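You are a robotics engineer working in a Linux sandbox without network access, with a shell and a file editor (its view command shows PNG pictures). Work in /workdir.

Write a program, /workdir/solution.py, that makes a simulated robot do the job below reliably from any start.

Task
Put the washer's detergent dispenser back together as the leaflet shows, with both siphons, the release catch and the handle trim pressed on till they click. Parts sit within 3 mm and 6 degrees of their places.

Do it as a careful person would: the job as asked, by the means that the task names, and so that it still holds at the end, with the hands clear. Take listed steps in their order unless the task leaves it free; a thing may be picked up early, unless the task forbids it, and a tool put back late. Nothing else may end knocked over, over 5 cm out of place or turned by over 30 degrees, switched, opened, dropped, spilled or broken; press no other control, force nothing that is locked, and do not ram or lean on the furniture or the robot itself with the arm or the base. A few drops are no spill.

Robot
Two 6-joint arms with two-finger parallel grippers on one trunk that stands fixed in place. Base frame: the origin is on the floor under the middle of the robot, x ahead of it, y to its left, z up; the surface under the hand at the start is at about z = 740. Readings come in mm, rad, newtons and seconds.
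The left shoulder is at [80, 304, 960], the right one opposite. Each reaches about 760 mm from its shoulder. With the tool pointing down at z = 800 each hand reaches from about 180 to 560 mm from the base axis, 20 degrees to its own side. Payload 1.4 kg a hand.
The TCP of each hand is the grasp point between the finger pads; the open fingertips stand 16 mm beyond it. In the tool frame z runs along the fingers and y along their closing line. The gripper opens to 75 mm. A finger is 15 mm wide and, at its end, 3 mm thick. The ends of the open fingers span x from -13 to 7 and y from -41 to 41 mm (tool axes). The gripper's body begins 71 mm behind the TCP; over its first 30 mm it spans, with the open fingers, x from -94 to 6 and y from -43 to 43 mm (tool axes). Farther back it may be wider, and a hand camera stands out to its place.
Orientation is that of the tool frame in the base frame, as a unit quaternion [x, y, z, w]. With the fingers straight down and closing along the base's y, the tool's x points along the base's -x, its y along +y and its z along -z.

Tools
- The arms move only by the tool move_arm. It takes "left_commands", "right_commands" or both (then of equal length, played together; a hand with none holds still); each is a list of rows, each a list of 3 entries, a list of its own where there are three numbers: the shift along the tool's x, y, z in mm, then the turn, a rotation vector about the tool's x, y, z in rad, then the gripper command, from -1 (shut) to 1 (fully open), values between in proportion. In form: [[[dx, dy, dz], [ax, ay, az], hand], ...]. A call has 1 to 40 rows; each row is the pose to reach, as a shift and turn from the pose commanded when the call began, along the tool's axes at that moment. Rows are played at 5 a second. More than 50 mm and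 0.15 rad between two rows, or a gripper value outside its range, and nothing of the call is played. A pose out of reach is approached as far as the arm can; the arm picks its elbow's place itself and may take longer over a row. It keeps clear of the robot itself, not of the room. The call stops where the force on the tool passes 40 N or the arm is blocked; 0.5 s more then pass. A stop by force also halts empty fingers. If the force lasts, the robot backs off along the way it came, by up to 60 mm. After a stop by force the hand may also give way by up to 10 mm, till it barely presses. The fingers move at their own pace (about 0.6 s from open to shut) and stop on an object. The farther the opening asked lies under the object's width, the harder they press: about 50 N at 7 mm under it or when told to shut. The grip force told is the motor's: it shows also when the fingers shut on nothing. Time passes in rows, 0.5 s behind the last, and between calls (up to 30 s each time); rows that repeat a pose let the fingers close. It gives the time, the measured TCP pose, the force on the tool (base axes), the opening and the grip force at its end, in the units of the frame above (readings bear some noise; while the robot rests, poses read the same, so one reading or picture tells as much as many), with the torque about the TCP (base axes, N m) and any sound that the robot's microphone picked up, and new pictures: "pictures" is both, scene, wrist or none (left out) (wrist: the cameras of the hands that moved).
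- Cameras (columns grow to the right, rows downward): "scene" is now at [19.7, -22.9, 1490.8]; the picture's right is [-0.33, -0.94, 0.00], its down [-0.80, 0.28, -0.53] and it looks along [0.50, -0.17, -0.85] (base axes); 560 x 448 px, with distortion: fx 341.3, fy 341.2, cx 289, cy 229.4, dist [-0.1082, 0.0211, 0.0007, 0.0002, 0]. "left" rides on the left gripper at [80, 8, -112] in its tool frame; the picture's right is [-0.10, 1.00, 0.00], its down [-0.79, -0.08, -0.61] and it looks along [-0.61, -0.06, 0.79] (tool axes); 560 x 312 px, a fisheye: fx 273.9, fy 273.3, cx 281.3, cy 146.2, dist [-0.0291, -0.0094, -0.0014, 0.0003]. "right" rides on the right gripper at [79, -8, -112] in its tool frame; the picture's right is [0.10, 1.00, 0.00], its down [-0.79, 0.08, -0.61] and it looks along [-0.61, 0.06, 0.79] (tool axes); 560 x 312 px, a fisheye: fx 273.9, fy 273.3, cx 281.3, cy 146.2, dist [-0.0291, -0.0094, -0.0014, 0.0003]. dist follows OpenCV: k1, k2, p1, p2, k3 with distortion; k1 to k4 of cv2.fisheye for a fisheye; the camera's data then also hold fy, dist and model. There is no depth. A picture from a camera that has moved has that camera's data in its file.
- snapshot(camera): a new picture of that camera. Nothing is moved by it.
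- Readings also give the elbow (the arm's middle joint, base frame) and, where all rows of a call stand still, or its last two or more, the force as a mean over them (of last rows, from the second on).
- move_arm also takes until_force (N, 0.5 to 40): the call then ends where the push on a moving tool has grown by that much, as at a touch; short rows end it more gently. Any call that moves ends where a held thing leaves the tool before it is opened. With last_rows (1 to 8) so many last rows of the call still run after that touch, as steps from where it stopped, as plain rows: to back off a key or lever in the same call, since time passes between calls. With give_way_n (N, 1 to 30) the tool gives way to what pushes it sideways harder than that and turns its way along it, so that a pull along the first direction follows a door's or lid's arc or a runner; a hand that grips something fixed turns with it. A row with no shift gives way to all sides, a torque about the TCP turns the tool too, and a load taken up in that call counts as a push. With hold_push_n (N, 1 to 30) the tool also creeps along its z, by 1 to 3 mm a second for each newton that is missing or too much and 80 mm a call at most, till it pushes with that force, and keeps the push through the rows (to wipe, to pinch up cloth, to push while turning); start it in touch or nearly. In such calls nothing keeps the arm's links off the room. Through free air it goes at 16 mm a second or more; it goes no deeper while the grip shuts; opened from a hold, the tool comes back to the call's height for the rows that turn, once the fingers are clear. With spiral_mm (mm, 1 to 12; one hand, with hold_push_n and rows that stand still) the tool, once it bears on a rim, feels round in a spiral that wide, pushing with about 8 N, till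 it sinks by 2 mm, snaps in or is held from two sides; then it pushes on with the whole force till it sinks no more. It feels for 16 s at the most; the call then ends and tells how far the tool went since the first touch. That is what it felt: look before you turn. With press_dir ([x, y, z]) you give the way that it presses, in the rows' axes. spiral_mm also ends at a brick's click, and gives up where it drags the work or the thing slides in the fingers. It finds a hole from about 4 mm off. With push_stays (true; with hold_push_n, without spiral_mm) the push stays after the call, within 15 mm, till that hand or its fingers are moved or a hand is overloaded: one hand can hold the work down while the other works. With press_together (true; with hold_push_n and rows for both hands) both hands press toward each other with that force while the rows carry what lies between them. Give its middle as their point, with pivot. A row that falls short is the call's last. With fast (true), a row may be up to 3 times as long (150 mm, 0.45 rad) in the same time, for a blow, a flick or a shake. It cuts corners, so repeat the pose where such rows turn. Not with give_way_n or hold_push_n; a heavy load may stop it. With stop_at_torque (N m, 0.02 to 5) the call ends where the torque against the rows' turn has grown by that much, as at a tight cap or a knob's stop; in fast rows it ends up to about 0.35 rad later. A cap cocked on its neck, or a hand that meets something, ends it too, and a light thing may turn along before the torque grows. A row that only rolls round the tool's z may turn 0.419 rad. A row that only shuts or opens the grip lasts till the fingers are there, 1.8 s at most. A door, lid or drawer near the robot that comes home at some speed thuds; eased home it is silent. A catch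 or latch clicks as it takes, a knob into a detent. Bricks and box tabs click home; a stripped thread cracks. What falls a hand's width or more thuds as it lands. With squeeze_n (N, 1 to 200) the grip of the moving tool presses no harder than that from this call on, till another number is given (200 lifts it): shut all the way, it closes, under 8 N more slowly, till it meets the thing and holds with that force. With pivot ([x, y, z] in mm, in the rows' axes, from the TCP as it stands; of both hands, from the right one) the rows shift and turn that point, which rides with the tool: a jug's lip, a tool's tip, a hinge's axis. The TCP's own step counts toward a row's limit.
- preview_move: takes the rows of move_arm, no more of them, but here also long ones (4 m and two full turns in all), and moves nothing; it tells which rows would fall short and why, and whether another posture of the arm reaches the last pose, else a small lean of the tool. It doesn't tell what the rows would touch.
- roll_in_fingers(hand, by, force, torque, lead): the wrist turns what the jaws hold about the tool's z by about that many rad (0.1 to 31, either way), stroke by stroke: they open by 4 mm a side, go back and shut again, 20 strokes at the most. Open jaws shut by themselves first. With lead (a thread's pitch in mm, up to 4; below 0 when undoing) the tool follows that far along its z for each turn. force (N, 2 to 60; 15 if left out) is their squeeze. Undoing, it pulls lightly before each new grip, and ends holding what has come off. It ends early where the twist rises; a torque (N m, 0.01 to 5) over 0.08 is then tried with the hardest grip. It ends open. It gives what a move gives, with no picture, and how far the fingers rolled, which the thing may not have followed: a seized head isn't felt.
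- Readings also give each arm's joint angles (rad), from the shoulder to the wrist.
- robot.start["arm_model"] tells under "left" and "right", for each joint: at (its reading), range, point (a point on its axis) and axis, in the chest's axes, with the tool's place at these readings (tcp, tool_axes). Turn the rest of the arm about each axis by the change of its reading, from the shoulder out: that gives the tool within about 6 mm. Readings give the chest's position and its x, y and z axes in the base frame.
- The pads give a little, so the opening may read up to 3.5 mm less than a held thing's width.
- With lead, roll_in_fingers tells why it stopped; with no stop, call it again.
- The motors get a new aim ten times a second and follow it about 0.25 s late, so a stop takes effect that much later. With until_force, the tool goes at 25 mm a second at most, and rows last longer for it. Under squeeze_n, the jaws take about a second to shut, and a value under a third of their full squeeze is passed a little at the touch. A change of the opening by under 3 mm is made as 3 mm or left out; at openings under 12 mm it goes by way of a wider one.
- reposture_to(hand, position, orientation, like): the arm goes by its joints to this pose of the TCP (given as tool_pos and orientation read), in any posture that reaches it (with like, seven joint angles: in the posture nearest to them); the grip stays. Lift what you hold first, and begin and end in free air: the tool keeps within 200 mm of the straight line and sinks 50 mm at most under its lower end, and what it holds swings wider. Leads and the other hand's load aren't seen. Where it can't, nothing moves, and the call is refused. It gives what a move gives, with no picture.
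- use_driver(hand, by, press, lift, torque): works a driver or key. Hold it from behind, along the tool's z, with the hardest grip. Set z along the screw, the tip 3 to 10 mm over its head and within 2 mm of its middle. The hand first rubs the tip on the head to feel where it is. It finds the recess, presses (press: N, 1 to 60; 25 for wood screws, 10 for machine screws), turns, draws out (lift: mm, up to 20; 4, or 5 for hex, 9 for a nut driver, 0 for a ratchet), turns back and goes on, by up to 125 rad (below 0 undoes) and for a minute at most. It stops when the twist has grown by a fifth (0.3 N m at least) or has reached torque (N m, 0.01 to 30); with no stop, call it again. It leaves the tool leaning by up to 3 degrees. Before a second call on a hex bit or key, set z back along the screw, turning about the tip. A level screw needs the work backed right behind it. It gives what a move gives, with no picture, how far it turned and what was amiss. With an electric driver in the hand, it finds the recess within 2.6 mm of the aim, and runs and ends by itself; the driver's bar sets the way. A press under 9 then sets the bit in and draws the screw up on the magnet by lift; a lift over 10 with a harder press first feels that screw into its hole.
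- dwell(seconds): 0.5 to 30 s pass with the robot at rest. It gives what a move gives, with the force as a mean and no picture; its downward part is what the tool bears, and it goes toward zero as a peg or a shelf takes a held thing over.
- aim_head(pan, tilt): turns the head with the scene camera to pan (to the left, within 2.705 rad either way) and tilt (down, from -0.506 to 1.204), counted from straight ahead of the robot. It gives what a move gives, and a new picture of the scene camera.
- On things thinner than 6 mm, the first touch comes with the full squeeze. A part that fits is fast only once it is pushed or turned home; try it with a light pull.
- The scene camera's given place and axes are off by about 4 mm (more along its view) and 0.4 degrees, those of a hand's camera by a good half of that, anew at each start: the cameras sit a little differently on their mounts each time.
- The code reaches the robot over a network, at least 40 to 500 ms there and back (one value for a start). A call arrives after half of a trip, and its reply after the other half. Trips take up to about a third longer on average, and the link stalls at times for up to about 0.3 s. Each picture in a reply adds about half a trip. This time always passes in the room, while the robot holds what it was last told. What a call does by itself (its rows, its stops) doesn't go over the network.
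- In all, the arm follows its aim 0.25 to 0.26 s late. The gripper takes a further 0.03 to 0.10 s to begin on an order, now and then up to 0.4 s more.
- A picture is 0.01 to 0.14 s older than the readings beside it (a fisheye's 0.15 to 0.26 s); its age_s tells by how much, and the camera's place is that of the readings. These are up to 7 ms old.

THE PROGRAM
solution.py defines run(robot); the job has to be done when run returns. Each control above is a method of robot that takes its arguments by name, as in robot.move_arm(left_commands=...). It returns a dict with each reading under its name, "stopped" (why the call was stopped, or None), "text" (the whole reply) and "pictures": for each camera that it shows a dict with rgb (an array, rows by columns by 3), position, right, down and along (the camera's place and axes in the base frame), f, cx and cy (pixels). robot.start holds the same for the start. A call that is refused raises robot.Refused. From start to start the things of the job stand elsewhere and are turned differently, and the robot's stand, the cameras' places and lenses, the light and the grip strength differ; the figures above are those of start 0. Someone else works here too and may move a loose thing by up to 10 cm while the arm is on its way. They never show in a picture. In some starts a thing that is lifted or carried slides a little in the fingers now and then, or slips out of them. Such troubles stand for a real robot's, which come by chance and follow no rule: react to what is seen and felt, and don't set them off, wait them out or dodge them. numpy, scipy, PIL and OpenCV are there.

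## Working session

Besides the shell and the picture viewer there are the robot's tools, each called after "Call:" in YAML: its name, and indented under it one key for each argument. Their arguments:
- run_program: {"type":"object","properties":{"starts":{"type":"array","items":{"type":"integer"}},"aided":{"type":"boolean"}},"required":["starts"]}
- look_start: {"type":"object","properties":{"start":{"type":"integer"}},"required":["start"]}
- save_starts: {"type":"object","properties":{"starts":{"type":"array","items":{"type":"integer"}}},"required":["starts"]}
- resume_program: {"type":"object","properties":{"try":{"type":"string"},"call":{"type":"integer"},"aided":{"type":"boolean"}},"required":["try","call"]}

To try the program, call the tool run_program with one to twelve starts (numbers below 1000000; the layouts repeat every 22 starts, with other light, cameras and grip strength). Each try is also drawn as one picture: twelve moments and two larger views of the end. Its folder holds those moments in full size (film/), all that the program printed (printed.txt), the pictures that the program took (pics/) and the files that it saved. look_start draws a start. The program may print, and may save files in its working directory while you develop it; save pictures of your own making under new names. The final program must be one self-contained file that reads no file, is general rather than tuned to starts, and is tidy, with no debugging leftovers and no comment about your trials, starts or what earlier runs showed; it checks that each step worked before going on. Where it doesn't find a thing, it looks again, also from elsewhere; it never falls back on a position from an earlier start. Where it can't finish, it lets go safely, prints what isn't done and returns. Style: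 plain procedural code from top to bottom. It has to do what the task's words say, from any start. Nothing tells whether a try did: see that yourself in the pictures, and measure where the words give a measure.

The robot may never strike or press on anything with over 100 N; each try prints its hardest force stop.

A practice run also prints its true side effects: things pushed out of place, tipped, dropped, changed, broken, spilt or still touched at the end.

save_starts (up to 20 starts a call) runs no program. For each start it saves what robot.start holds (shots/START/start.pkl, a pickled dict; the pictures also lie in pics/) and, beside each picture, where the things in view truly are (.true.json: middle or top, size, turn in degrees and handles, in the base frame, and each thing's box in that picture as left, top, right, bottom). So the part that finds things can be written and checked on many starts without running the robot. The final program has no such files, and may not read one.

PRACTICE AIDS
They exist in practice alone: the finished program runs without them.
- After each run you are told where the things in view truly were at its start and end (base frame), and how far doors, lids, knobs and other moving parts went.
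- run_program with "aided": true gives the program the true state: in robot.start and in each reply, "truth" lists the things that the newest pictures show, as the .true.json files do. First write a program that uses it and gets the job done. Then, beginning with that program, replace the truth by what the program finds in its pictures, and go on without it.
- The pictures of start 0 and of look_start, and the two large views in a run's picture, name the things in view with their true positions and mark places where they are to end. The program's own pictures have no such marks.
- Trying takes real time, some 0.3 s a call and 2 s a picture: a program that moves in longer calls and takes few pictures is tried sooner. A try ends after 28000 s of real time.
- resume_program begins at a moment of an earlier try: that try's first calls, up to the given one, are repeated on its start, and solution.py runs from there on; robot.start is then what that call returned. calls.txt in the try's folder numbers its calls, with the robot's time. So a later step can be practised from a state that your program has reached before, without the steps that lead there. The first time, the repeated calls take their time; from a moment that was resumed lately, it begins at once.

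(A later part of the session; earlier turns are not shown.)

```bash
cd /workdir && cat src/p8_skills.py | head -330
```

```text
# ---------------------------------------------------------------- getting about

def bulk_of(hand):
    """Points all round the hand and what it holds, in the tool's frame."""
    state = hands[hand]
    load = [apply(state['held'], footprint(state['load']))] if state['load'] else []
    return np.concatenate([*finger_points(np.linspace(state['opening'], state['width'], 3)), BODY_POINTS] + load)


def raised(hand, T, lift):
    """A pose about that much higher, drawn in and leaned as far as the arm needs."""
    if lift <= 0:
        return T
    q = joints_for(hand, shifted(T, Z * lift))[0]
    q += max(0, 0.6 - q[2]) * np.array([0, -0.5, 1, -0.5, 0, 0])
    return tool_for(hand, np.clip(q, JOINT_LOW + 0.08, JOINT_HIGH - 0.08))


def route(hand, start, end, lowest):
    """The lowest way between two poses that clears everything, and by how much it does."""
    points, load = bulk_of(hand), hands[hand]['load']
    top, best = obstacles(all_but(load, *(seated if load == 'dispenser' else ())))[1], (-np.inf, [])
    for level in np.arange(lowest, 220, 32):
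        first, last = (raised(hand, T, TABLE_Z + level - apply(true_pose_at(hand, T), points)[:, 2].min()) for T in (start, end))
        across = arc(hand, first, last)
        clear = headroom(apply(np.array([true_pose_at(hand, T) for T in across]), points), top).min()
        if clear > best[0]:
            rising, sinking = arc(hand, start, first) if first is not start else [], arc(hand, last, end) if last is not end else []
            best = clear, rising + across + sinking
        if clear > 25:
            break
    return best


def park_pose(hand):
    return pose((190, 440 * SIDE[hand], 1000), DOWN)


def has_lost(hand):
    """Whether the thing that the hand took up has left its fingers."""
    state = hands[hand]
    return bool(state['load']) and state['width'] < max(1.0, state['gripped'] - 4)


def go_to(robot, hand, end, pictures='none'):
    """Takes the hand through the free air to a pose as its motors read it, higher up if it is held up on the way."""
    state = hands[hand]
    for lowest in (35, 130):
        start = state['aim']
        clear, path = route(hand, start, end, lowest)
        for swing in (0, -0.5, 0.5) if clear < 15 else ():
            via = turned(pose(arm_base(hand) + (270, 0, 0), DOWN), Z * swing, arm_base(hand))
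            there, back = route(hand, start, via, lowest), route(hand, via, end, lowest)
            if min(there[0], back[0]) > clear + 5:
                clear, path = min(there[0], back[0]), there[1] + back[1]
        LOG('tight route', clear) if clear < 15 else None  # DEV
        reply = play(robot, hand, path + [end] * 2, pictures)
        if not state['short'] or has_lost(hand) or np.linalg.norm((state['read'] - end)[:3, 3]) < 25:
            break
    return reply


def park(robot, hand):
    if np.linalg.norm((hands[hand]['aim'] - park_pose(hand))[:3, 3]) > 15:
        go_to(robot, hand, park_pose(hand))


def travel(robot, hand, target):
    """Takes the tool to a true pose in free air, with the other arm out of the way; gives the view from there."""
    park(robot, OTHER[hand])
    return hand_view(robot, hand, go_to(robot, hand, shifted(reading_for(hand, target), Z * 4), 'wrist'))


def close_in(robot, hand, opening):
    """Has the fingers narrow on their next way, after lifting them off whatever stands between them."""
    state = hands[hand]
    between = apply(tool(hand), np.concatenate(finger_points(np.arange(0, 76, 15))))
    lift = min(20 - headroom(between, obstacles(places)[0]), 70)
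    if lift > 0:
        LOG('  close in', lift)  # DEV
        play(robot, hand, arc(hand, state['aim'], raised(hand, state['aim'], lift)))
    state['opening'] = opening


def step_to(robot, hand, target, pace=10.0):
    return hand_view(robot, hand, slide(robot, hand, target, pace, 'wrist'))


def upward(T):
    """The steepest way up that keeps a thing between the open fingers of a tool at this pose."""
    return unit(Z - T[:3, 1] * T[2, 1])


def come_again(robot, hand, end, up=Z):
    """Backs off and comes down to a commanded pose always the same way, so that the joints' friction cancels out."""
    aim = hands[hand]['aim']
    aside = unit(np.cross(Z, end[:3, 3] - arm_base(hand)))
    clear = shifted(aim, up * max(0, end[2, 3] + 3 - aim[2, 3]))
    top, halfway = shifted(end, up * 13 - 3 * aside * np.sign(aside @ places['dispenser'][:3, 1])), shifted(end, up * 6)
    rising = line(hand, aim, clear, 12) + line(hand, clear, top, 12) + [top]
    sinking = line(hand, top, halfway, 5) + line(hand, halfway, end, 5) + [end]
    return hand_view(robot, hand, play(robot, hand, rising + sinking, 'wrist'))


# ---------------------------------------------------------------- looking closely

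looked_along = {}  # the lines of sight that were tried on a thing since it was last moved


def viewpoints(hand, target, distance, unseen=()):
    """Tool poses from which the hand's camera has a point in sight, with their lines of sight and a cost."""
    camera = hands[hand]['camera']
    ray = camera[:3, :3] @ (0, -np.sin(12 * DEG), np.cos(12 * DEG))
    R = postures(hand, target, (-15, 0, 15, 30, 45), (-20, 0, 20), (-90, -45, 0, 45, 90))
    far = np.repeat(distance + np.array([0, 40, 90, 150, 230]), len(R))
    R = np.tile(R, (5, 1, 1))
    sight = R @ ray
    T = pose(target - sight * far[:, None] - R @ camera[:3, 3], R)
    clear = headroom(apply(T, np.concatenate([finger_points(75), BODY_POINTS])), obstacles(places)[1]) > 28
    hidden = headroom(target - sight[:, None] * np.arange(10, 160, 4)[:, None], obstacles(all_but(*unseen))[0]) < 5
    cost = arm_cost(hand, T, 0) + far / 150 + 2 * hidden + 1.5 * (1 + sight[:, 2])
    usable = clear & np.isfinite(cost)
    return T[usable], sight[usable], cost[usable]


def look_from(robot, hand, T):
    hands[hand]['opening'] = 75.0
    view = travel(robot, hand, T)
    see_landmarks(view)
    return view


def calibrate(robot, hand):
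    """Looks at the dispenser and the slotted rest from several postures to learn the errors of the arm's joints."""
    visited = []
    while hands[hand]['looks'] < 5 and len(visited) < 7:
        rest_is_near = 'rest' in places and np.linalg.norm(middle_of('rest') - arm_base(hand)) < 720
        name = 'rest' if len(visited) in (2, 3) and rest_is_near else 'dispenser'
        poses, _, cost = viewpoints(hand, middle_of(name), 220, [name, *PARTS])
        if not len(poses):
            visited.append(np.full(6, 9.0))
            continue
        joints = joints_for(hand, poses)[0]
        novelty = np.min([np.linalg.norm((joints - q) * (2, 2, 1, 1, 1.5, 0.7), axis=1) for q in visited], 0) if visited else 0
        k = np.argmin(cost - 1.5 * np.minimum(novelty, 1.3))
        visited.append(joints[k])
        look_from(robot, hand, poses[k])
        LOG('calib', hand, name, hands[hand]['looks'], places[name][:3, 3], hands[hand]['drift'][:6] / DEG, hands[hand]['drift'][6:])  # DEV
        SHOW(VIEW, 'calib')  # DEV


def mouth_shows(view, name):
    """Whether the end of a part that faces the camera is the one with the hole; gives that and whether it was taken to be."""
    T, height = inv(view['pose']) @ places[name], SHAPE[name]['size'][2]
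    end = height * (inv(T)[2, 3] > height / 2)
    spots = [(r * np.cos(a), r * np.sin(a), end) for a in np.arange(16) * np.pi / 8 for r in (1, 2.5, 3.5, 4.5, 5.2)]
    dark, middling, bright = np.percentile(sample(view['colour'].sum(2), project(view, apply(T, spots))), (8, 50, 92))
    LOG('mouth', name, end, '%.2f' % ((bright - dark) / middling))  # DEV
    return bright - dark > 0.6 * middling, end == 0


def recognise(view, name):
    """Finds a loose thing near its known place, however it lies; gives how well it fits and its pose."""
    if is_over_dispenser(name) or is_propped(name, places[name]):
        fit = see(view, name, 10, (-8, 0, 8), 4)
        if credible(view, name, fit, places[name])[0] > 0.62 and may_lie(name, places[name]):
            return fit, places[name]
    middle, loose = middle_of(name), looseness(name)
    found = [credible(view, name, *locate(view, name, [middle], 25, [places[name][2, :3]]))]
    for half in (0, 180) if found[0][0] < 0.7 else ():  # clutter round the thing may lead the wide search astray
        guesses = [turned(places[name], Z * (half + angle) * DEG, middle) for angle in (-5, 0, 5)]
        T, fit, _ = best_fit(view, name, guesses, pose(middle), 12, (6, 6, 2 * loose), (0.8 * loose, 0.8 * loose, 5))
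        found[0] = max(found[0], credible(view, name, fit * may_lie(name, T), T), key=lambda item: item[0])
    if found[0][0] < 0.85:
        spots = [middle] + [spot for spot in likely_spots(view, name)[:3] if np.linalg.norm(spot - middle) < 160]
        found.append(credible(view, name, *locate(view, name, spots[:1 if found[0][0] > 0.7 else 4], 30, RESTS[name])))
    fit, T = found[-1] if found[-1][0] > found[0][0] + 0.08 else found[0]
    if fit < 0.8 and name in HUES and len(colour_patch(view, name)):
        found.append(locate_propped(view, name))
    elif fit < 0.8 and name == 'front panel':
        askew, better, _ = best_fit(view, name, [T], pose(apply(T, SHAPE[name]['middle'])), 10, 8, 8)
        found.append((better - 0.1, askew))
    return found[-1] if found[-1][0] > fit + 0.08 else (fit, T)


def inspect(robot, name, rounds=3):
    """Has a close look at how a loose thing lies; gives whether it was there."""
    hand = min(hands, key=lambda hand: np.linalg.norm(middle_of(name) - arm_base(hand)))
    calibrate(robot, hand)
    poses, sight, cost = viewpoints(hand, middle_of(name), 150 if SHAPE[name]['size'].max() < 150 else 215, [name])
    along = np.abs(sight @ places[name][:3, 2 if name in HOLLOW else 1])
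    if name in HOLLOW or name in PLATES:
        cost += (10 if name in HOLLOW else 6) * np.clip(0.6 - along, 0, 1)
    elif name == 'front panel' and places[name][2, 2] > 0.9:
        cost += 6 * np.clip(along - 0.2, 0, 1)  # to see on which side its hooks are
    for _ in range(min(2, len(poses))):
        k = np.argmin(cost + 1.5 * sum(sight @ earlier > 0.85 for earlier in looked_along.setdefault(name, [])))
        looked_along[name].append(sight[k])
        view, before = look_from(robot, hand, poses[k]), places[name]
        fit, T = recognise(view, name)
        LOG('inspect', name, hand, '%.2f' % fit, apply(T, SHAPE[name]['middle']), T[2, :3])  # DEV
        if fit < 0.62:
            SHOW(view, 'unseen')  # DEV
            continue
        place(name, T)
        SHOW(view, 'inspect')  # DEV
        if name == 'dispenser':
            see(view, name, 8, (0,), 2)
        if is_on_guide(name):
            return True
        if name in HOLLOW:
            hollow, expected = mouth_shows(view, name)
            if hollow != expected:
                place(name, T @ pose(Z * SHAPE[name]['size'][2], turn(X * np.pi)))
        if not is_over_dispenser(name) and not is_propped(name, T):
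            settle(name)
        moved = np.linalg.norm(middle_of(name) - apply(before, SHAPE[name]['middle']))
        if rounds > 1 and (moved > 35 or abs(T[:3, 2] @ before[:3, 2]) < 0.87):
            looked_along[name].clear()
            return inspect(robot, name, rounds - 1)
        for other in all_but(name, 'leaflet', 'dispenser', 'rest', *seated):
            near = np.linalg.norm(middle_of(other) - middle_of(name)) < 60 + SHAPE[other]['size'].max() / 2
            if near and not is_over_dispenser(other) and not is_propped(other, places[other]):
                see(view, other, 14, (-5, 0, 5), 2, 0.7)
                settle(other)
        return True
    return False


def survey(robot, names):
    """Looks over the table for things, with the head's camera first and then with those of the hands."""
    for hand in hands:
        park(robot, hand)
    for name in names + list(seated) * ('dispenser' in names):
        places.pop(name, None)
    for pan in (0, 0.45, -0.45):
        if any(name not in places for name in names):
            view = make_view(robot.aim_head(pan=pan, tilt=0.98)['pictures']['scene'])
            see_table(view)
            see_room(view, [name for name in names if name not in places])
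            SHOW(view, 'survey')  # DEV
    for x, y in ((330, -200), (560, -200), (450, -480), (330, 200), (560, 200), (450, 450)):
        hand, missing = 'left' if y > 0 else 'right', [name for name in names if name not in places and name != 'leaflet']
        poses, _, cost = viewpoints(hand, np.array((x, y, TABLE_Z)), 300) if missing and not hands[hand]['load'] else ((), (), ())
        if len(poses):
            view = look_from(robot, hand, poses[cost.argmin()])
            see_room(view, missing)
            SHOW(view, 'sweep')  # DEV


def find(robot, name):
    """Finds out how a loose thing lies now; gives whether it was found."""
    found = False
    for attempt in range(4):
        if attempt or name not in places:
            survey(robot, [name])
        if name not in places:
            if not ruled_out:
                break
            ruled_out.clear()
        elif inspect(robot, name):
            found = True
            break
        elif attempt:
            ruled_out.append(middle_of(name))
    ruled_out.clear()
    return found


# ---------------------------------------------------------------- handling

def pick(robot, move):
    """Takes a thing up as planned, steering by the hand's camera; gives whether it is in the hand."""
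    hand, name = move['hand'], move['name']
    state, anchor = hands[hand], places[name]
    attempts.setdefault(('take', name), []).append((hand, (anchor @ move['pick'])[:3, :3]))
    calibrate(robot, hand)
    close_in(robot, hand, move['opening'])
    up, loose = upward(anchor @ move['pick']), looseness(name)
    back = unit(up - (anchor @ move['pick'])[:3, 2])
    view = travel(robot, hand, shifted(anchor @ move['pick'], back * 45))
    see_landmarks(view)
    for k in range(5):
        last = places[name]
        place(name, anchor)
        fit = see(view, name, 12 if k == 0 else 8, (-6, 0, 6) if k == 0 else (0,), loose, 0.4)
        if fit <= 0.4:
            place(name, last)
        target = within_reach(hand, places[name] @ move['pick'])
        LOG('  pick %.2f' % fit, fmt(inv(tool(hand)) @ target), 'anchor', (places[name] - anchor)[:3, 3])  # DEV
        SHOW(view, 'pick')  # DEV
        if fit < (0.45, 0.2, 0, 0, 0)[k] and (fit < 0.3 - k or not colour_shows(view, name)):
            slide(robot, hand, shifted(tool(hand), up * 30))
            return False
        off = (target - tool(hand))[:3, 3]
        if k == 4 or (k > 1 and np.linalg.norm(off[:2]) < 1.8 and abs(off[2]) < 1.2):
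            break
        if k < 2:
            view = step_to(robot, hand, shifted(target, back * 18 * (k == 0)), 10 - 3 * k)
        else:
            view = come_again(robot, hand, lag(hand) @ target, up)
    if np.ptp(apply(places[name], SHAPE[name]['corners'])[:, 2]) < 8:
        touch_down(robot, hand, 3)
    set_jaws(robot, hand, 0)
    looked_along.pop(name, None)
    seen = inv(tool(hand)) @ places[name]
    axes = turn(aligning((seen @ move['held'])[:3, 1], Y)) @ seen[:3, :3]
    grip = pose(apply(seen, move['point']) * (1, 0, 1) - axes @ move['point'], axes)
    state.update(load=name, grip=grip, held=grip, gripped=state['width'], origin=places[name])
    LOG('  shut', state['width'], fmt(grip @ move['held']))  # DEV
    landmarks.pop('rest' if name in PLATES else name, None)
    if abs(state['width'] - move['width']) < 3.5 and not has_lost(hand):
        view = step_to(robot, hand, shifted(tool(hand), Z * (PARTS[name][1] + 15 if is_over_dispenser(name) else 40)))
        if not has_lost(hand):
            see_load(view, just_taken=True)
            LOG('  lifted %.2f' % view['load fit'], state['width'], fmt(state['held'] @ move['held']))  # DEV
            SHOW(view, 'lifted')  # DEV
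            del attempts['take', name]
            return True
        place(name, state['origin'])
    let_go(robot, hand, move['opening'] - state['width'])
    return False


def drag(robot, name):
    """Draws a thing that is hard to take over the table with the shut fingertips; gives whether there was a way to try."""
    plan = plan_dragging(name)
    if plan is None:
        return False
    hand, touch, way = plan
```

```bash
cd /workdir && cat src/p8_skills.py | tail -n +331
```

```text
    strokes.append((middle_of(name), unit(way)))
    calibrate(robot, hand)
    close_in(robot, hand, 0.0)
    view = travel(robot, hand, shifted(places[name] @ touch, Z * 35))
    for height in (18, 6):
        fit = see(view, name, 12, (-6, 0, 6), 1, 0.4)
        LOG('  drag %.2f' % fit, fmt(inv(tool(hand)) @ places[name] @ touch))  # DEV
        SHOW(view, 'drag')  # DEV
        if fit < 0.3 and height > 10:
            return True
        view = step_to(robot, hand, shifted(within_reach(hand, places[name] @ touch), Z * height), 7)
    SHOW(view, 'drag')  # DEV
    touch_down(robot, hand, 5)
    bear(robot, hand, -Z * 3)
    SHOW(hand_view(robot, hand, {}), 'drag')  # DEV
    slide(robot, hand, shifted(tool(hand), way), 7)
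    SHOW(hand_view(robot, hand, {}), 'drag')  # DEV
    play(robot, hand, line(hand, hands[hand]['aim'], shifted(hands[hand]['read'], Z * 45), 10))
    place(name, shifted(places[name], 0.6 * way))
    looked_along.pop(name, None)
    attempts.pop(('take', name), None)
    return True


def let_go(robot, hand, gap):
    """Opens the fingers by a gap and draws the hand up; gives the view from there."""
    state = hands[hand]
    set_jaws(robot, hand, min(state['width'] + gap + 1.5, 75))
    state['load'] = None
    return step_to(robot, hand, shifted(tool(hand), upward(tool(hand)) * 45))


def set_down(robot, hand, goal):
    """Brings the held thing down onto the table at a pose; gives the height that the hand reads as it touches."""
    state = hands[hand]
    if not has_lost(hand):
        view = travel(robot, hand, shifted(goal, Z * 30) @ inv(state['held']))
    if has_lost(hand):
        return -np.inf
    see_load(view)
    LOG('  over spot %.2f' % view['load fit'], state['width'], fmt(state['held'] @ inv(state['grip'])))  # DEV
    SHOW(view, 'over')  # DEV
    slide(robot, hand, shifted(goal, Z * 16) @ inv(state['held']))
    slide(robot, hand, shifted(goal, Z * 4) @ inv(state['held']), 4)
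    touch_down(robot, hand, 6)
    LOG('  down', fmt(inv(goal) @ tool(hand) @ state['held']))  # DEV
    place(state['load'], tool(hand) @ state['held'])
    level = state['read'][2, 3]
    lower(robot, hand, -4)
    return level


def put_down(robot, hand, goal, gap):
    """Stands the held thing on the table at a pose. A thin plate stays upright best when it is let go just clear of it."""
    state = hands[hand]
    name, level = state['load'], set_down(robot, hand, goal)
    for _ in range(4 * (name in PLATES)):
        if state['read'][2, 3] < level + 1.5:
            lower(robot, hand, -2)
    LOG('LOST', name, state['width']) if has_lost(hand) else None  # DEV
    let_go(robot, hand, gap)
    SHOW(VIEW, 'put')  # DEV
    settle(name)


def sweep(robot, hand, goal, name, way):
    """Brings the held panel down behind a part, sweeps the part along the table with it and lays it by."""
    set_down(robot, hand, goal)
    if not has_lost(hand):
        lower(robot, hand, -4)
        SHOW(hand_view(robot, hand, {}), 'rake')  # DEV
        slide(robot, hand, shifted(tool(hand), way), 7)
        SHOW(hand_view(robot, hand, {}), 'rake')  # DEV
        slide(robot, hand, shifted(tool(hand), Z * 10 - 12 * unit(way)))
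        place(name, shifted(places[name], way - RAKE_GAP * unit(way)))
        looked_along.pop(name, None)
        attempts.pop(('take', name), None)
    put_down(robot, hand, *plan_laying_by(hand))


def roll_trim(robot, hand):
    """Lays the held trim down so far tilted that it tips onto its next face: the one farther from the seam along its side."""
    view = hand_view(robot, hand, {})
    set_screens(view, 'handle trim')
    T = inv(view['pose']) @ places['handle trim']
    points = apply(T, [(x, y, 15) for x in range(-50, 51, 2) for y in range(-5, 6)])
    pixels = project(view, points)
    in_sight = (in_picture(view, pixels) & ~screened(view, T, points)).reshape(-1, 11).all(1)
    streaks = np.abs(np.diff(sample(view['log'].mean(2), pixels).reshape(-1, 11)))[in_sight].sum(0)
    LOG('ROLL', hands[hand]['width'], streaks)  # DEV
    put_down(robot, hand, *plan_laying_by(hand, np.copysign(55 * DEG, streaks @ np.arange(-4.5, 5))))
    attempts.pop(('seat', 'handle trim'), None)


# ---------------------------------------------------------------- fitting

OFFSET_STEP = 0.25
OFFSETS = (np.moveaxis(np.indices((73, 73)), 0, -1) - 36) * OFFSET_STEP


def off_seat(hand, seat):
    """How far the held part is from its seat, along the dispenser's axes."""
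    return (inv(places['dispenser']) @ tool(hand) @ hands[hand]['held'] - seat)[:3, 3]


def tool_over(hand, seat, offset):
    return places['dispenser'] @ shifted(seat, offset) @ inv(hands[hand]['held'])


def finger_room(hand, seat):
    """How far the fingers stay above everything when the part is home as it sits in the hand now."""
    state, T = hands[hand], tool_over(hand, seat, (0, 0, 0))
    clear = headroom(apply(T, finger_points(state['width'] + 3)), heights(all_but(state['load'])))
    LOG('    finger room', clear, arm_cost(hand, T, 0)) if clear < 0 else None  # DEV
    return clear if np.isfinite(arm_cost(hand, T, 0)) else -np.inf


def see_dispenser(view, reach):
    """Measures the dispenser, and by its panel once that is on, as the trim goes there; gives whether it is in its place."""
    fit = see(view, 'dispenser', reach, (-3, 0, 3) if reach > 4 else (0,), 2)
    if fit <= 0.5 and reach < 14:
        fit = see(view, 'dispenser', 14, (-4, 0, 4), 2)
    if 'front panel' in seated and see(view, 'front panel', 6, (0,), 1, 0.65) > 0.65:
        place('dispenser', places['front panel'] @ inv(seated['front panel']))
        fit += 0.3
    view['fit'] = fit  # DEV
    return fit > 0.5


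def see_both(view, seat, reach=4.0):
    """Measures the held part and the dispenser; gives whether both are still there."""
    hand = view['hand']
    if has_lost(hand):
        return False
    found = see_dispenser(view, reach)
    see_load(view, off_seat(hand, seat)[2] > PARTS[hands[hand]['load']][1] - 4)
    LOG('  ins %.2f %.2f' % (view['fit'], view['load fit']), off_seat(hand, seat), to_step(inv(places['dispenser'] @ seat) @ tool(hand) @ hands[hand]['held'])[3:] / DEG, 'hand', hands[hand]['width'], fmt(hands[hand]['held'] @ inv(hands[hand]['grip'])))  # DEV
    SHOW(view, 'ins')  # DEV
    return found


def likeliest_spot(landings, sinks, error, sight, play):
    """Where the guide most likely is, given where the part came down so far and what share of the way in it sank there.

    Pictures err mostly along the line of sight, so an error in the guide's height also tells of one sideways.
    """
    away = OFFSETS - 0.7 * np.clip(error, -4, 4) * sight[:2] / max(sight[2], 60)
    along, across = away @ unit(sight[:2]), away @ unit(np.cross(Z, sight)[:2])
    scatters = (0.8, 1.9, 1.0), (0.2, 3.5, 2.5)
    odds = sum(share / (a * b) * np.exp(-0.5 * ((along / a) ** 2 + (across / b) ** 2)) for share, a, b in scatters)
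    for landing, sink in zip(landings, sinks):
        distance = np.linalg.norm((OFFSETS - landing[:2]) / play, axis=-1)
        slips_in, catches = (0.01 + 0.92 / (1 + np.exp(5 * (distance - reach))) for reach in (1, 2))
        odds = odds * (slips_in if sink > 1 else (0.05 + catches) * (1 - slips_in / 2) if sink > 0.6 else 1 - slips_in)
    odds = cv2.GaussianBlur(odds, (0, 0), sigmaX=0.7 * play[1] / OFFSET_STEP, sigmaY=0.7 * play[0] / OFFSET_STEP)
    return OFFSETS[np.unravel_index(odds.argmax(), odds.shape)]


def seek(robot, hand, seat, view):
    """Taps the part lightly on its guide, spot by spot, till it sinks onto it; gives the height it sank from, or None."""
    state = hands[hand]
    _, entry, play = PARTS[state['load']]
    landings, spot, level, tries, drop = [], np.zeros(2), entry - 2.0, 0, 0.55 * min(entry, 8)
    while len(landings) < 30:
        if not see_both(view, seat) or finger_room(hand, seat) < -3 - 0.3 * entry:
            break
        hover, trim, tries = off_seat(hand, seat), lag(hand), tries + 1
        if hover[2] > max(level, entry) + 19:  # something beside the guide holds the part up
            break
        if tries > 3 or (np.linalg.norm(hover[:2] - spot) < 0.3 + 0.4 * tries + 0.6 * bool(landings) and hover[2] < max(level, entry) + 8):
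            lower(robot, hand, hover[2] - level + 5)
            if level - 5.5 < off_seat(hand, seat)[2] < level - 1 + 3 * (not landings):
                lower(robot, hand, 4)
            landed = off_seat(hand, seat)
            LOG('  tap', spot, landed, 'level %.1f' % level)  # DEV
            if landed[2] < level - drop:
                return level
            landings.append((hover + landed) / 2 * (1, 1, 0) + Z * landed[2])
            tops = np.array(landings)[:, 2]
            top = np.median(tops[tops > tops.max() - 2.5])
            sight = (inv(places['dispenser']) @ view['pose'])[:3, 3] - seat[:3, 3] - Z * entry
            level, tries = max(top, entry - 2 - len(landings)), 0
            spot = likeliest_spot(landings, (level - tops) / drop, (top - entry) * (top > entry - 3.5), sight, play)
        view = come_again(robot, hand, trim @ tool_over(hand, seat, (*spot, max(level, entry) + 5)))
    return None


def press(robot, hand, most, travel_left):
    """Presses straight down, harder and harder and with a little sway, till it clicks or gives way; then eases off."""
    state = hands[hand]
    start, first, aside = state['aim'], state['read'][:3, 3], np.zeros(3)
    for k, newtons in enumerate(np.arange(5, most + 6, 2.5)):
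        if heard['click']:
            break
        sway = 1.5 * np.array([np.cos(2.4 * k), np.sin(2.4 * k), 0])
        felt = bear(robot, hand, aside + sway - Z * newtons)
        aside += 0.5 * (felt + sway) * (1, 1, 0)
        moved = state['read'][:3, 3] - first
        LOG('  press %.0f' % newtons, felt, moved, heard['click'])  # DEV
        if state['short'] or felt[2] > most or -moved[2] > travel_left + 0.25 * newtons or np.linalg.norm(moved[:2]) > 8:
            break
    if not state['short']:
        eased = shifted(start, state['read'][:3, 3] - first)
        play(robot, hand, line(hand, state['aim'], eased, 8) + [eased] * 2)


def insert(robot, hand, seat):
    """Brings the held part down its guide in the dispenser; gives whether it got there."""
    name, entry = hands[hand]['load'], PARTS[hands[hand]['load']][1]
    standoff = -Y * 11 * (name == 'front panel')  # keeps its lower edge off the dispenser's rim
    for attempt in range(2):
        view = travel(robot, hand, tool_over(hand, seat, standoff + Z * (entry + 25)))
        see_landmarks(view)
        if see_both(view, seat, 14):
            break
        if has_lost(hand) or attempt:
            return False
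        survey(robot, ['dispenser'])
        if 'dispenser' not in places or finger_room(hand, seat) == -np.inf:
            return False
    landmarks.pop('dispenser', None)
    heard['click'] = False
    level = seek(robot, hand, seat, step_to(robot, hand, tool_over(hand, seat, standoff + Z * (entry + 5))))
    if level is not None:
        home = np.clip(level - entry, 0, 4)  # the pictures put the seat as much too low as they do the guide's top
        slide(robot, hand, shifted(tool(hand), -places['dispenser'][:3, 2] * (off_seat(hand, seat)[2] - home)), 4)
        touch_down(robot, hand, 4)
        if off_seat(hand, seat)[2] > home + 4.5 and finger_room(hand, seat) > 0:
            press(robot, hand, 8, off_seat(hand, seat)[2])
            touch_down(robot, hand, 3)
        see_both(hand_view(robot, hand, {}), seat)
        off = off_seat(hand, seat)
        if not has_lost(hand) and off[2] < home + max(5, 0.5 * entry) and np.linalg.norm(off[:2]) < max(6, 0.4 * min(entry, 22)):
            lower(robot, hand, -5)
            return True
    slide(robot, hand, shifted(tool(hand), Z * max(10, entry + 20 - off_seat(hand, seat)[2])), 6)
    return False


def press_on_top(robot, hand, name, seat):
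    """Presses a part that sits on its guide home with the shut fingertips."""
    set_jaws(robot, hand, 0)
    axes, view = tool(hand)[:3, :3], hand_view(robot, hand, {})
    tip = axes @ (1.5 - np.clip(40 * axes[2, 0], -4, 4), 0, 16)
    for height in (20, 8, 8):
        see_dispenser(view, 6)
        target = pose(apply(places['dispenser'] @ seat, Z * (SHAPE[name]['size'][2] + height)) - tip, axes)
        view = come_again(robot, hand, lag(hand) @ target)
    SHOW(view, 'top')  # DEV
    touch_down(robot, hand, 6)
    press(robot, hand, 33, 3)
    lower(robot, hand, -5)
    return step_to(robot, hand, shifted(tool(hand), Z * 50))


def see_on_seat(view, name, seat):
    """Looks for a part on its seat, then above it and askew; gives how well it fits and whether it is home."""
    home = places['dispenser'] @ seat
    set_screens(view, name)
    frame = pose(apply(home, SHAPE[name]['middle']))
    T, fit, _ = best_fit(view, name, [home], frame, 5, (1.7, 1.7, 1), (0.4, 0.4, 5))
    for lift in np.arange(3, PARTS[name][1] + 4, 6) if fit < 0.75 else ():
        other, better, _ = best_fit(view, name, [shifted(home, Z * lift)], frame, 8, (3, 3, 3), (4, 4, 6))
        if better > max(fit + 0.2, 0.6):
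            T, fit = other, better - 0.1
    place(name, T)
    off = to_step(inv(home) @ T)
    LOG('  home? %s %.2f' % (name, fit), fmt(to_pose(off)))  # DEV
    SHOW(view, 'home')  # DEV
    return fit, np.linalg.norm(off[:2]) < 5.5 and off[2] < 3.5 and np.linalg.norm(off[3:]) < 6 * DEG


def sits_home(robot, hand, view, name, seat):
    """Whether the part is seen on its seat, in this view or else in others; its place is noted as it is seen."""
    poses, sight, cost = viewpoints(hand, apply(places['dispenser'] @ seat, SHAPE[name]['middle']), 170, [name, 'dispenser'])
    for attempt in range(3):
        fit, home = see_on_seat(view, name, seat) if see_dispenser(view, 8) else (0, False)
        if (home and fit > 0.55 - 0.1 * attempt) or (attempt and fit > 0.6) or attempt == 2 or not len(poses):
            return home and fit > 0.3
        k = cost.argmin()
        cost += 2 * (sight @ sight[k] > 0.85)
        view = look_from(robot, hand, poses[k])


def square_up(robot, hand, view, name, seat, gap):
    """Grips a part again that has turned on its peg as it was let go, which turns it back into line."""
    for _ in range(3):
        if heard['click'] or not see_dispenser(view, 8) or see_on_seat(view, name, seat)[0] < 0.6:
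            break
        if abs(to_step(inv(places['dispenser'] @ seat) @ places[name])[5]) < 2.5 * DEG:
            break
        LOG('SQUARE')  # DEV
        for height in (20, 2.5):
            come_again(robot, hand, lag(hand) @ tool_over(hand, seat, Z * height))
        SHOW(VIEW, 'square')  # DEV
        set_jaws(robot, hand, 0)
        view = let_go(robot, hand, gap)


def make_fast(robot, hand, seat, gap):
    """Lets go of the part in its guide and sees to it that it is home; gives whether it is."""
    name = hands[hand]['load']
    place(name, places['dispenser'] @ seat)
    view = let_go(robot, hand, gap)
    if name not in CLICKING:
        return sits_home(robot, hand, view, name, seat)
    if name == 'release catch':
        square_up(robot, hand, view, name, seat, gap)
    for _ in range(3):
        if not heard['click']:
            view = press_on_top(robot, hand, name, seat)
    if see_dispenser(view, 8):
        see_on_seat(view, name, seat)
    return heard['click']
```

Call:
run_program:
  starts: [374,377,379,382,385,388,389,391,392,393,394,395]

```text
start 374: the program ran to its end; ended at 1001 s after 352 calls; force stops 0; side effects: none; picture: runs/052_start374/film.png
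truly, at the start (base frame, mm): detergent dispenser middle [550.0, -244.0, 768.0], turned -140.0 degrees; gel flap middle [689.0, 73.0, 779.0], turned -95.0 degrees; bleach baffle middle [679.0, -26.0, 779.0], turned -95.0 degrees; softener cover middle [268.0, -254.0, 753.0], turned -50.0 degrees; front panel middle [414.0, -39.0, 776.0], turned -84.0 degrees; blue siphon middle [322.0, -203.0, 749.0], turned -49.0 degrees; green siphon middle [482.0, -485.0, 749.0], turned 57.0 degrees; release catch middle [352.0, -275.0, 751.0], turned -170.0 degrees; handle trim middle [371.0, -366.0, 747.0], turned 52.0 degrees; drying mat middle [543.0, -237.0, 741.0], turned -140.0 degrees
truly, at the end (base frame, mm): detergent dispenser middle [522.0, -240.0, 768.0], turned 20.0 degrees; gel flap middle [465.0, -212.0, 779.0], turned -160.0 degrees; bleach baffle middle [570.0, -209.0, 779.0], turned -160.0 degrees; softener cover middle [515.0, -190.0, 800.0], turned 19.0 degrees; front panel middle [554.0, -331.0, 781.0], turned 20.0 degrees; release catch middle [452.0, -178.0, 794.0], turned 19.0 degrees; handle trim middle [556.0, -337.0, 818.0], turned 20.0 degrees
.....................................................................................................................................................................................................................................................................................................................................................................................................................................................................................................................................................................................................................................................................................................................................................................................................................................................................................................................................................................................................................................................................................................................................................................................................................................................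..............................................................................................................................................................................................................................................................................................................................................................................................................................................................................................................................................................................................................................................................................................................................................................................................................................................................................................................................................................................................................................................................................................................................................................................................................................................................................................................................................

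start 377: the program ran to its end; ended at 927 s after 324 calls; force stops 0; side effects: none; picture: runs/052_start377/film.png
truly, at the start (base frame, mm): detergent dispenser middle [607.0, -45.0, 768.0], turned -87.0 degrees; gel flap middle [485.0, 254.0, 779.0], turned -103.0 degrees; bleach baffle middle [462.0, 156.0, 779.0], turned -103.0 degrees; softener cover middle [528.0, -300.0, 753.0], turned -162.0 degrees; front panel middle [556.0, 314.0, 781.0], turned 65.0 degrees; blue siphon middle [402.0, -3.0, 749.0], turned -168.0 degrees; green siphon middle [462.0, -192.0, 749.0], turned 49.0 degrees; release catch middle [391.0, -265.0, 751.0], turned -23.0 degrees; handle trim middle [699.0, -233.0, 747.0], turned -66.0 degrees; drying mat middle [597.0, -45.0, 741.0], turned -87.0 degrees
truly, at the end (base frame, mm): detergent dispenser middle [373.0, 3.0, 765.0], turned -20.0 degrees; gel flap middle [347.0, 60.0, 776.0], turned -20.0 degrees; bleach baffle middle [429.0, -6.0, 776.0], turned 160.0 degrees; softener cover middle [400.0, 45.0, 797.0], turned -21.0 degrees; front panel middle [338.0, -89.0, 778.0], turned -20.0 degrees; blue siphon middle [401.0, 48.0, 765.0], turned -7.0 degrees; green siphon middle [444.0, 36.0, 765.0], turned -94.0 degrees; release catch middle [359.0, 94.0, 791.0], turned -20.0 degrees; handle trim middle [336.0, -95.0, 815.0], turned -20.0 degrees
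................................................................................................................................................................................................................................................................................................................................................................................................................................................................................................................................................................................................................................................................................................................................................................................................................................................................................................................................................................................................................................................................................................................................................................................................................................................................................................................................................................................................................................................................................................................................................................................................................................................................................................................................................................................................................................................................................................................................................................................................................................................................................................................................................................................................................................................................................................................................................................................................................................................................................................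...................................................................................................

start 379: the program ran to its end; ended at 999 s after 347 calls; force stops 0; side effects: none; picture: runs/052_start379/film.png
truly, at the start (base frame, mm): detergent dispenser middle [564.0, 111.0, 768.0], turned -89.0 degrees; gel flap middle [420.0, 458.0, 779.0], turned -101.0 degrees; bleach baffle middle [401.0, 360.0, 779.0], turned -101.0 degrees; softener cover middle [461.0, -171.0, 753.0], turned -9.0 degrees; front panel middle [555.0, 360.0, 781.0], turned -176.0 degrees; blue siphon middle [571.0, -73.0, 749.0], turned -57.0 degrees; green siphon middle [410.0, 42.0, 749.0], turned 95.0 degrees; release catch middle [493.0, -45.0, 751.0], turned 32.0 degrees; handle trim middle [665.0, -159.0, 747.0], turned 30.0 degrees; slotted rest middle [450.0, 401.0, 750.0], turned -101.0 degrees; drying mat middle [554.0, 111.0, 741.0], turned -89.0 degrees
truly, at the end (base frame, mm): detergent dispenser middle [367.0, 38.0, 767.0], turned -161.0 degrees; gel flap middle [423.0, 10.0, 779.0], turned -161.0 degrees; bleach baffle middle [318.0, 8.0, 777.0], turned -161.0 degrees; softener cover middle [372.0, -12.0, 799.0], turned 19.0 degrees; front panel middle [335.0, 131.0, 779.0], turned -161.0 degrees; green siphon middle [333.0, -33.0, 766.0], turned 8.0 degrees; release catch middle [435.0, -23.0, 794.0], turned -161.0 degrees; handle trim middle [332.0, 137.0, 816.0], turned -160.0 degrees; slotted rest middle [450.0, 401.0, 750.0], turned -101.0 degrees
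................................................................................................................................................................................................................................................................................................................................................................................................................................................................................................................................................................................................................................................................................................................................................................................................................................................................................................................................................................................................................................................................................................................................................................................................................................................................................................................................................................................................................................................................................................................................................................................................................................................................................................................................................................................................................................................................................................................................................................................................................................................................................................................................................................................................................................................................................................................................................................................................................................................................................................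...................................................................................................

start 382: the program ran to its end; ended at 920 s after 333 calls; force stops 1, the hardest at 40 N; side effects: none; picture: runs/052_start382/film.png
truly, at the start (base frame, mm): detergent dispenser middle [567.0, 33.0, 768.0], turned -97.0 degrees; gel flap middle [427.0, 368.0, 779.0], turned -119.0 degrees; bleach baffle middle [378.0, 281.0, 779.0], turned -119.0 degrees; softener cover middle [320.0, -190.0, 753.0], turned -114.0 degrees; front panel middle [490.0, 378.0, 782.0], turned -109.0 degrees; blue siphon middle [560.0, -231.0, 749.0], turned 8.0 degrees; green siphon middle [488.0, -316.0, 749.0], turned 115.0 degrees; release catch middle [397.0, 50.0, 751.0], turned -164.0 degrees; handle trim middle [538.0, -137.0, 747.0], turned 167.0 degrees; slotted rest middle [438.0, 305.0, 750.0], turned -119.0 degrees; drying mat middle [557.0, 34.0, 741.0], turned -97.0 degrees
truly, at the end (base frame, mm): detergent dispenser middle [371.0, 0.0, 767.0], turned -161.0 degrees; gel flap middle [427.0, -27.0, 779.0], turned -161.0 degrees; bleach baffle middle [322.0, -29.0, 778.0], turned -160.0 degrees; softener cover middle [376.0, -49.0, 799.0], turned 20.0 degrees; front panel middle [339.0, 93.0, 779.0], turned -161.0 degrees; green siphon middle [337.0, -71.0, 766.0], turned 29.0 degrees; release catch middle [439.0, -61.0, 794.0], turned 20.0 degrees; handle trim middle [336.0, 99.0, 816.0], turned -160.0 degrees; slotted rest middle [437.0, 305.0, 750.0], turned -119.0 degrees
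................................................................................................................................................................................................................................................................................................................................................................................................................................................................................................................................................................................................................................................................................................................................................................................................................................................................................................................................................................................................................................................................................................................................................................................................................................................................................................................................................................................................................................................................................................................................................................................................................................................................................................................................................................................................................................................................................................................................................................................................................................................................................................................................................................................................................................................................................................................................................................................................................................................................................................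...................................................................................................

start 385: the program ran to its end; ended at 1147 s after 375 calls; force stops 0; side effects: none; picture: runs/052_start385/film.png
truly, at the start (base frame, mm): detergent dispenser middle [616.0, 58.0, 768.0], turned -102.0 degrees; gel flap middle [501.0, 400.0, 779.0], turned -81.0 degrees; bleach baffle middle [516.0, 302.0, 779.0], turned -81.0 degrees; softener cover middle [722.0, -229.0, 753.0], turned -109.0 degrees; front panel middle [346.0, 284.0, 776.0], turned -82.0 degrees; blue siphon middle [397.0, 75.0, 749.0], turned 164.0 degrees; green siphon middle [387.0, 155.0, 749.0], turned -9.0 degrees; release catch middle [410.0, -11.0, 751.0], turned -128.0 degrees; handle trim middle [563.0, -149.0, 747.0], turned -155.0 degrees; slotted rest middle [548.0, 357.0, 750.0], turned -81.0 degrees; drying mat middle [607.0, 60.0, 741.0], turned -102.0 degrees
truly, at the end (base frame, mm): detergent dispenser middle [399.0, -82.0, 767.0], turned 161.0 degrees; gel flap middle [427.0, -139.0, 779.0], turned 161.0 degrees; bleach baffle middle [343.0, -76.0, 777.0], turned -19.0 degrees; softener cover middle [373.0, -125.0, 798.0], turned -19.0 degrees; front panel middle [431.0, 11.0, 780.0], turned 161.0 degrees; green siphon middle [329.0, -117.0, 765.0], turned 85.0 degrees; release catch middle [415.0, -172.0, 794.0], turned -20.0 degrees; handle trim middle [432.0, 18.0, 816.0], turned 161.0 degrees; slotted rest middle [548.0, 357.0, 750.0], turned -81.0 degrees
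................................................................................................................................................................................................................................................................................................................................................................................................................................................................................................................................................................................................................................................................................................................................................................................................................................................................................................................................................................................................................................................................................................................................................................................................................................................................................................................................................................................................................................................................................................................................................................................................................................................................................................................................................................................................................................................................................................................................................................................................................................................................................................................................................................................................................................................................................................................................................................................................................................................................................................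...................................................................................................

start 388: the program ran to its end; ended at 1375 s after 445 calls; force stops 1, the hardest at 40 N; side effects: none; picture: runs/052_start388/film.png
truly, at the start (base frame, mm): detergent dispenser middle [542.0, 242.0, 768.0], turned -88.0 degrees; gel flap middle [528.0, 570.0, 779.0], turned -124.0 degrees; bleach baffle middle [472.0, 487.0, 779.0], turned -124.0 degrees; softener cover middle [654.0, 10.0, 753.0], turned 53.0 degrees; front panel middle [307.0, 285.0, 776.0], turned -81.0 degrees; blue siphon middle [549.0, -13.0, 749.0], turned -159.0 degrees; green siphon middle [337.0, -99.0, 749.0], turned 13.0 degrees; release catch middle [711.0, -89.0, 751.0], turned 67.0 degrees; handle trim middle [477.0, 64.0, 747.0], turned 134.0 degrees; slotted rest middle [533.0, 506.0, 750.0], turned -124.0 degrees; drying mat middle [532.0, 242.0, 741.0], turned -88.0 degrees
truly, at the end (base frame, mm): detergent dispenser middle [461.0, 281.0, 768.0], turned 1.0 degrees; gel flap middle [417.0, 326.0, 779.0], turned -180.0 degrees; bleach baffle middle [517.0, 294.0, 779.0], turned -179.0 degrees; softener cover middle [471.0, 331.0, 800.0], turned 0.0 degrees; front panel middle [462.0, 184.0, 781.0], turned 1.0 degrees; green siphon middle [515.0, 338.0, 768.0], turned 39.0 degrees; release catch middle [416.0, 362.0, 794.0], turned -179.0 degrees; handle trim middle [462.0, 176.0, 818.0], turned -179.0 degrees; slotted rest middle [533.0, 506.0, 750.0], turned -124.0 degrees
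................................................................................................................................................................................................................................................................................................................................................................................................................................................................................................................................................................................................................................................................................................................................................................................................................................................................................................................................................................................................................................................................................................................................................................................................................................................................................................................................................................................................................................................................................................................................................................................................................................................................................................................................................................................................................................................................................................................................................................................................................................................................................................................................................................................................................................................................................................................................................................................................................................................................................................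...................................................................................................

start 389: the program ran to its end; ended at 905 s after 317 calls; force stops 0; side effects: none; picture: runs/052_start389/film.png
truly, at the start (base frame, mm): detergent dispenser middle [557.0, -8.0, 768.0], turned -94.0 degrees; gel flap middle [480.0, 361.0, 779.0], turned -112.0 degrees; bleach baffle middle [442.0, 268.0, 779.0], turned -112.0 degrees; softener cover middle [566.0, -413.0, 753.0], turned -58.0 degrees; front panel middle [566.0, 216.0, 781.0], turned 162.0 degrees; blue siphon middle [373.0, -158.0, 749.0], turned 33.0 degrees; green siphon middle [462.0, -312.0, 749.0], turned -51.0 degrees; release catch middle [712.0, -226.0, 751.0], turned -63.0 degrees; handle trim middle [504.0, -228.0, 747.0], turned -22.0 degrees; slotted rest middle [498.0, 299.0, 750.0], turned -112.0 degrees; drying mat middle [547.0, -8.0, 741.0], turned -94.0 degrees
truly, at the end (base frame, mm): detergent dispenser middle [374.0, 1.0, 767.0], turned -159.0 degrees; gel flap middle [431.0, -26.0, 780.0], turned -159.0 degrees; bleach baffle middle [326.0, -30.0, 778.0], turned -159.0 degrees; softener cover middle [381.0, -49.0, 799.0], turned 20.0 degrees; front panel middle [340.0, 92.0, 779.0], turned -159.0 degrees; green siphon middle [342.0, -71.0, 766.0], turned -173.0 degrees; release catch middle [444.0, -59.0, 794.0], turned 22.0 degrees; handle trim middle [337.0, 99.0, 816.0], turned 20.0 degrees; slotted rest middle [498.0, 300.0, 750.0], turned -112.0 degrees
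................................................................................................................................................................................................................................................................................................................................................................................................................................................................................................................................................................................................................................................................................................................................................................................................................................................................................................................................................................................................................................................................................................................................................................................................................................................................................................................................................................................................................................................................................................................................................................................................................................................................................................................................................................................................................................................................................................................................................................................................................................................................................................................................................................................................................................................................................................................................................................................................................................................................................................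...................................................................................................

start 391: the program ran to its end; ended at 1228 s after 377 calls; force stops 0; side effects: dd front on the floor; picture: runs/052_start391/film.png
truly, at the start (base frame, mm): detergent dispenser middle [622.0, -127.0, 768.0], turned -135.0 degrees; bleach baffle middle [695.0, 62.0, 779.0], turned -133.0 degrees; softener cover middle [279.0, -374.0, 753.0], turned -45.0 degrees; front panel middle [552.0, 166.0, 776.0], turned 8.0 degrees; blue siphon middle [519.0, -378.0, 749.0], turned 135.0 degrees; green siphon middle [494.0, -279.0, 749.0], turned 87.0 degrees; release catch middle [283.0, -290.0, 751.0], turned -31.0 degrees; handle trim middle [424.0, 6.0, 747.0], turned 13.0 degrees; drying mat middle [615.0, -120.0, 741.0], turned -135.0 degrees
truly, at the end (base frame, mm): detergent dispenser middle [382.0, -139.0, 765.0], turned -177.0 degrees; gel flap middle [428.0, -181.0, 776.0], turned -177.0 degrees; bleach baffle middle [327.0, -153.0, 776.0], turned -177.0 degrees; softener cover middle [373.0, -187.0, 797.0], turned -177.0 degrees; green siphon middle [330.0, -198.0, 765.0], turned -11.0 degrees; release catch middle [431.0, -217.0, 791.0], turned 4.0 degrees; handle trim middle [424.0, 6.0, 747.0], turned 13.0 degrees
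................................................................................................................................................................................................................................................................................................................................................................................................................................................................................................................................................................................................................................................................................................................................................................................................................................................................................................................................................................................................................................................................................................................................................................................................................................................................................................................................................................................................................................................................................................................................................................................................................................................................................................................................................................................................................................................................................................................................................................................................................................................................................................................................................................................................................................................................................................................................................................................................................................................................................................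...................................................................................................

start 392: the program ran to its end; ended at 1279 s after 430 calls; force stops 0; side effects: none; picture: runs/052_start392/film.png
truly, at the start (base frame, mm): detergent dispenser middle [450.0, 8.0, 767.0], turned -131.0 degrees; gel flap middle [732.0, 12.0, 779.0], turned -132.0 degrees; bleach baffle middle [666.0, -63.0, 779.0], turned -132.0 degrees; softener cover middle [203.0, -208.0, 753.0], turned -50.0 degrees; front panel middle [623.0, 118.0, 776.0], turned -79.0 degrees; blue siphon middle [317.0, -96.0, 749.0], turned -171.0 degrees; green siphon middle [390.0, -332.0, 749.0], turned 99.0 degrees; release catch middle [350.0, -420.0, 751.0], turned 41.0 degrees; handle trim middle [308.0, -234.0, 747.0], turned -128.0 degrees; drying mat middle [545.0, -191.0, 741.0], turned -135.0 degrees; leaflet middle [704.0, -413.0, 873.0], turned -147.0 degrees
truly, at the end (base frame, mm): detergent dispenser middle [428.0, -82.0, 767.0], turned -140.0 degrees; gel flap middle [491.0, -88.0, 780.0], turned -140.0 degrees; bleach baffle middle [394.0, -126.0, 779.0], turned -140.0 degrees; softener cover middle [450.0, -126.0, 800.0], turned -140.0 degrees; front panel middle [366.0, -7.0, 778.0], turned -140.0 degrees; green siphon middle [422.0, -160.0, 768.0], turned 141.0 degrees; release catch middle [514.0, -115.0, 795.0], turned -140.0 degrees; handle trim middle [361.0, -1.0, 814.0], turned -141.0 degrees
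................................................................................................................................................................................................................................................................................................................................................................................................................................................................................................................................................................................................................................................................................................................................................................................................................................................................................................................................................................................................................................................................................................................................................................................................................................................................................................................................................................................................................................................................................................................................................................................................................................................................................................................................................................................................................................................................................................................................................................................................................................................................................................................................................................................................................................................................................................................................................................................................................................................................................................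...................................................................................................

start 393: the program ran to its end; ended at 941 s after 325 calls; force stops 0; side effects: none; picture: runs/052_start393/film.png
truly, at the start (base frame, mm): detergent dispenser middle [562.0, 73.0, 768.0], turned -93.0 degrees; gel flap middle [441.0, 411.0, 779.0], turned -105.0 degrees; bleach baffle middle [415.0, 314.0, 779.0], turned -105.0 degrees; softener cover middle [659.0, -216.0, 753.0], turned 72.0 degrees; front panel middle [490.0, 304.0, 782.0], turned 106.0 degrees; blue siphon middle [365.0, 202.0, 749.0], turned -162.0 degrees; green siphon middle [495.0, -242.0, 749.0], turned -5.0 degrees; release catch middle [297.0, -119.0, 751.0], turned -105.0 degrees; handle trim middle [506.0, -133.0, 747.0], turned -143.0 degrees; drying mat middle [552.0, 74.0, 741.0], turned -93.0 degrees; slotted rest middle [467.0, 352.0, 750.0], turned -105.0 degrees
truly, at the end (base frame, mm): detergent dispenser middle [401.0, 2.0, 767.0], turned -140.0 degrees; gel flap middle [463.0, -4.0, 780.0], turned 39.0 degrees; bleach baffle middle [365.0, -42.0, 778.0], turned -141.0 degrees; softener cover middle [423.0, -41.0, 800.0], turned -140.0 degrees; front panel middle [339.0, 78.0, 779.0], turned -140.0 degrees; green siphon middle [394.0, -76.0, 767.0], turned -22.0 degrees; release catch middle [486.0, -32.0, 795.0], turned 40.0 degrees; handle trim middle [334.0, 84.0, 816.0], turned -140.0 degrees; slotted rest middle [466.0, 352.0, 750.0], turned -105.0 degrees
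................................................................................................................................................................................................................................................................................................................................................................................................................................................................................................................................................................................................................................................................................................................................................................................................................................................................................................................................................................................................................................................................................................................................................................................................................................................................................................................................................................................................................................................................................................................................................................................................................................................................................................................................................................................................................................................................................................................................................................................................................................................................................................................................................................................................................................................................................................................................................................................................................................................................................................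...................................................................................................

start 394: the program ran to its end; ended at 1035 s after 348 calls; force stops 0; side effects: none; picture: runs/052_start394/film.png
truly, at the start (base frame, mm): detergent dispenser middle [583.0, -83.0, 768.0], turned -92.0 degrees; gel flap middle [349.0, 283.0, 779.0], turned -124.0 degrees; bleach baffle middle [293.0, 200.0, 779.0], turned -124.0 degrees; softener cover middle [544.0, -487.0, 753.0], turned 74.0 degrees; front panel middle [456.0, 195.0, 781.0], turned 142.0 degrees; blue siphon middle [412.0, -377.0, 749.0], turned 130.0 degrees; green siphon middle [549.0, -273.0, 749.0], turned -107.0 degrees; release catch middle [490.0, -258.0, 751.0], turned -123.0 degrees; handle trim middle [318.0, -135.0, 747.0], turned 27.0 degrees; slotted rest middle [354.0, 220.0, 750.0], turned -124.0 degrees; drying mat middle [573.0, -82.0, 741.0], turned -92.0 degrees
truly, at the end (base frame, mm): detergent dispenser middle [371.0, -43.0, 767.0], turned -160.0 degrees; gel flap middle [428.0, -70.0, 779.0], turned 20.0 degrees; bleach baffle middle [323.0, -73.0, 777.0], turned 20.0 degrees; softener cover middle [378.0, -92.0, 799.0], turned -160.0 degrees; front panel middle [338.0, 49.0, 779.0], turned -160.0 degrees; green siphon middle [339.0, -114.0, 766.0], turned -175.0 degrees; release catch middle [440.0, -104.0, 794.0], turned 21.0 degrees; handle trim middle [335.0, 56.0, 816.0], turned 21.0 degrees; slotted rest middle [354.0, 220.0, 750.0], turned -124.0 degrees
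................................................................................................................................................................................................................................................................................................................................................................................................................................................................................................................................................................................................................................................................................................................................................................................................................................................................................................................................................................................................................................................................................................................................................................................................................................................................................................................................................................................................................................................................................................................................................................................................................................................................................................................................................................................................................................................................................................................................................................................................................................................................................................................................................................................................................................................................................................................................................................................................................................................................................................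...................................................................................................

start 395: the program ran to its end; ended at 947 s after 329 calls; force stops 0; side effects: none; picture: runs/052_start395/film.png
truly, at the start (base frame, mm): detergent dispenser middle [384.0, 303.0, 767.0], turned -144.0 degrees; gel flap middle [437.0, 598.0, 779.0], turned -91.0 degrees; bleach baffle middle [435.0, 499.0, 779.0], turned -91.0 degrees; softener cover middle [472.0, -66.0, 753.0], turned 146.0 degrees; front panel middle [643.0, 541.0, 776.0], turned -47.0 degrees; blue siphon middle [382.0, 100.0, 749.0], turned -43.0 degrees; green siphon middle [537.0, 100.0, 749.0], turned 77.0 degrees; release catch middle [559.0, 178.0, 751.0], turned -175.0 degrees; handle trim middle [627.0, -76.0, 747.0], turned -109.0 degrees; slotted rest middle [476.0, 548.0, 750.0], turned -91.0 degrees; drying mat middle [570.0, 300.0, 741.0], turned -90.0 degrees
truly, at the end (base frame, mm): detergent dispenser middle [384.0, 301.0, 767.0], turned -143.0 degrees; gel flap middle [446.0, 290.0, 779.0], turned -143.0 degrees; bleach baffle middle [346.0, 258.0, 778.0], turned -144.0 degrees; softener cover middle [404.0, 255.0, 799.0], turned -143.0 degrees; front panel middle [326.0, 379.0, 779.0], turned -143.0 degrees; green siphon middle [373.0, 223.0, 766.0], turned 75.0 degrees; release catch middle [467.0, 262.0, 794.0], turned 35.0 degrees; handle trim middle [321.0, 385.0, 815.0], turned 36.0 degrees; slotted rest middle [475.0, 548.0, 750.0], turned -91.0 degrees
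................................................................................................................................................................................................................................................................................................................................................................................................................................................................................................................................................................................................................................................................................................................................................................................................................................................................................................................................................................................................................................................................................................................................................................................................................................................................................................................................................................................................................................................................................................................................................................................................................................................................................................................................................................................................................................................................................................................................................................................................................................................................................................................................................................................................................................................................................................................................................................................................................................................................................................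...................................................................................................
```

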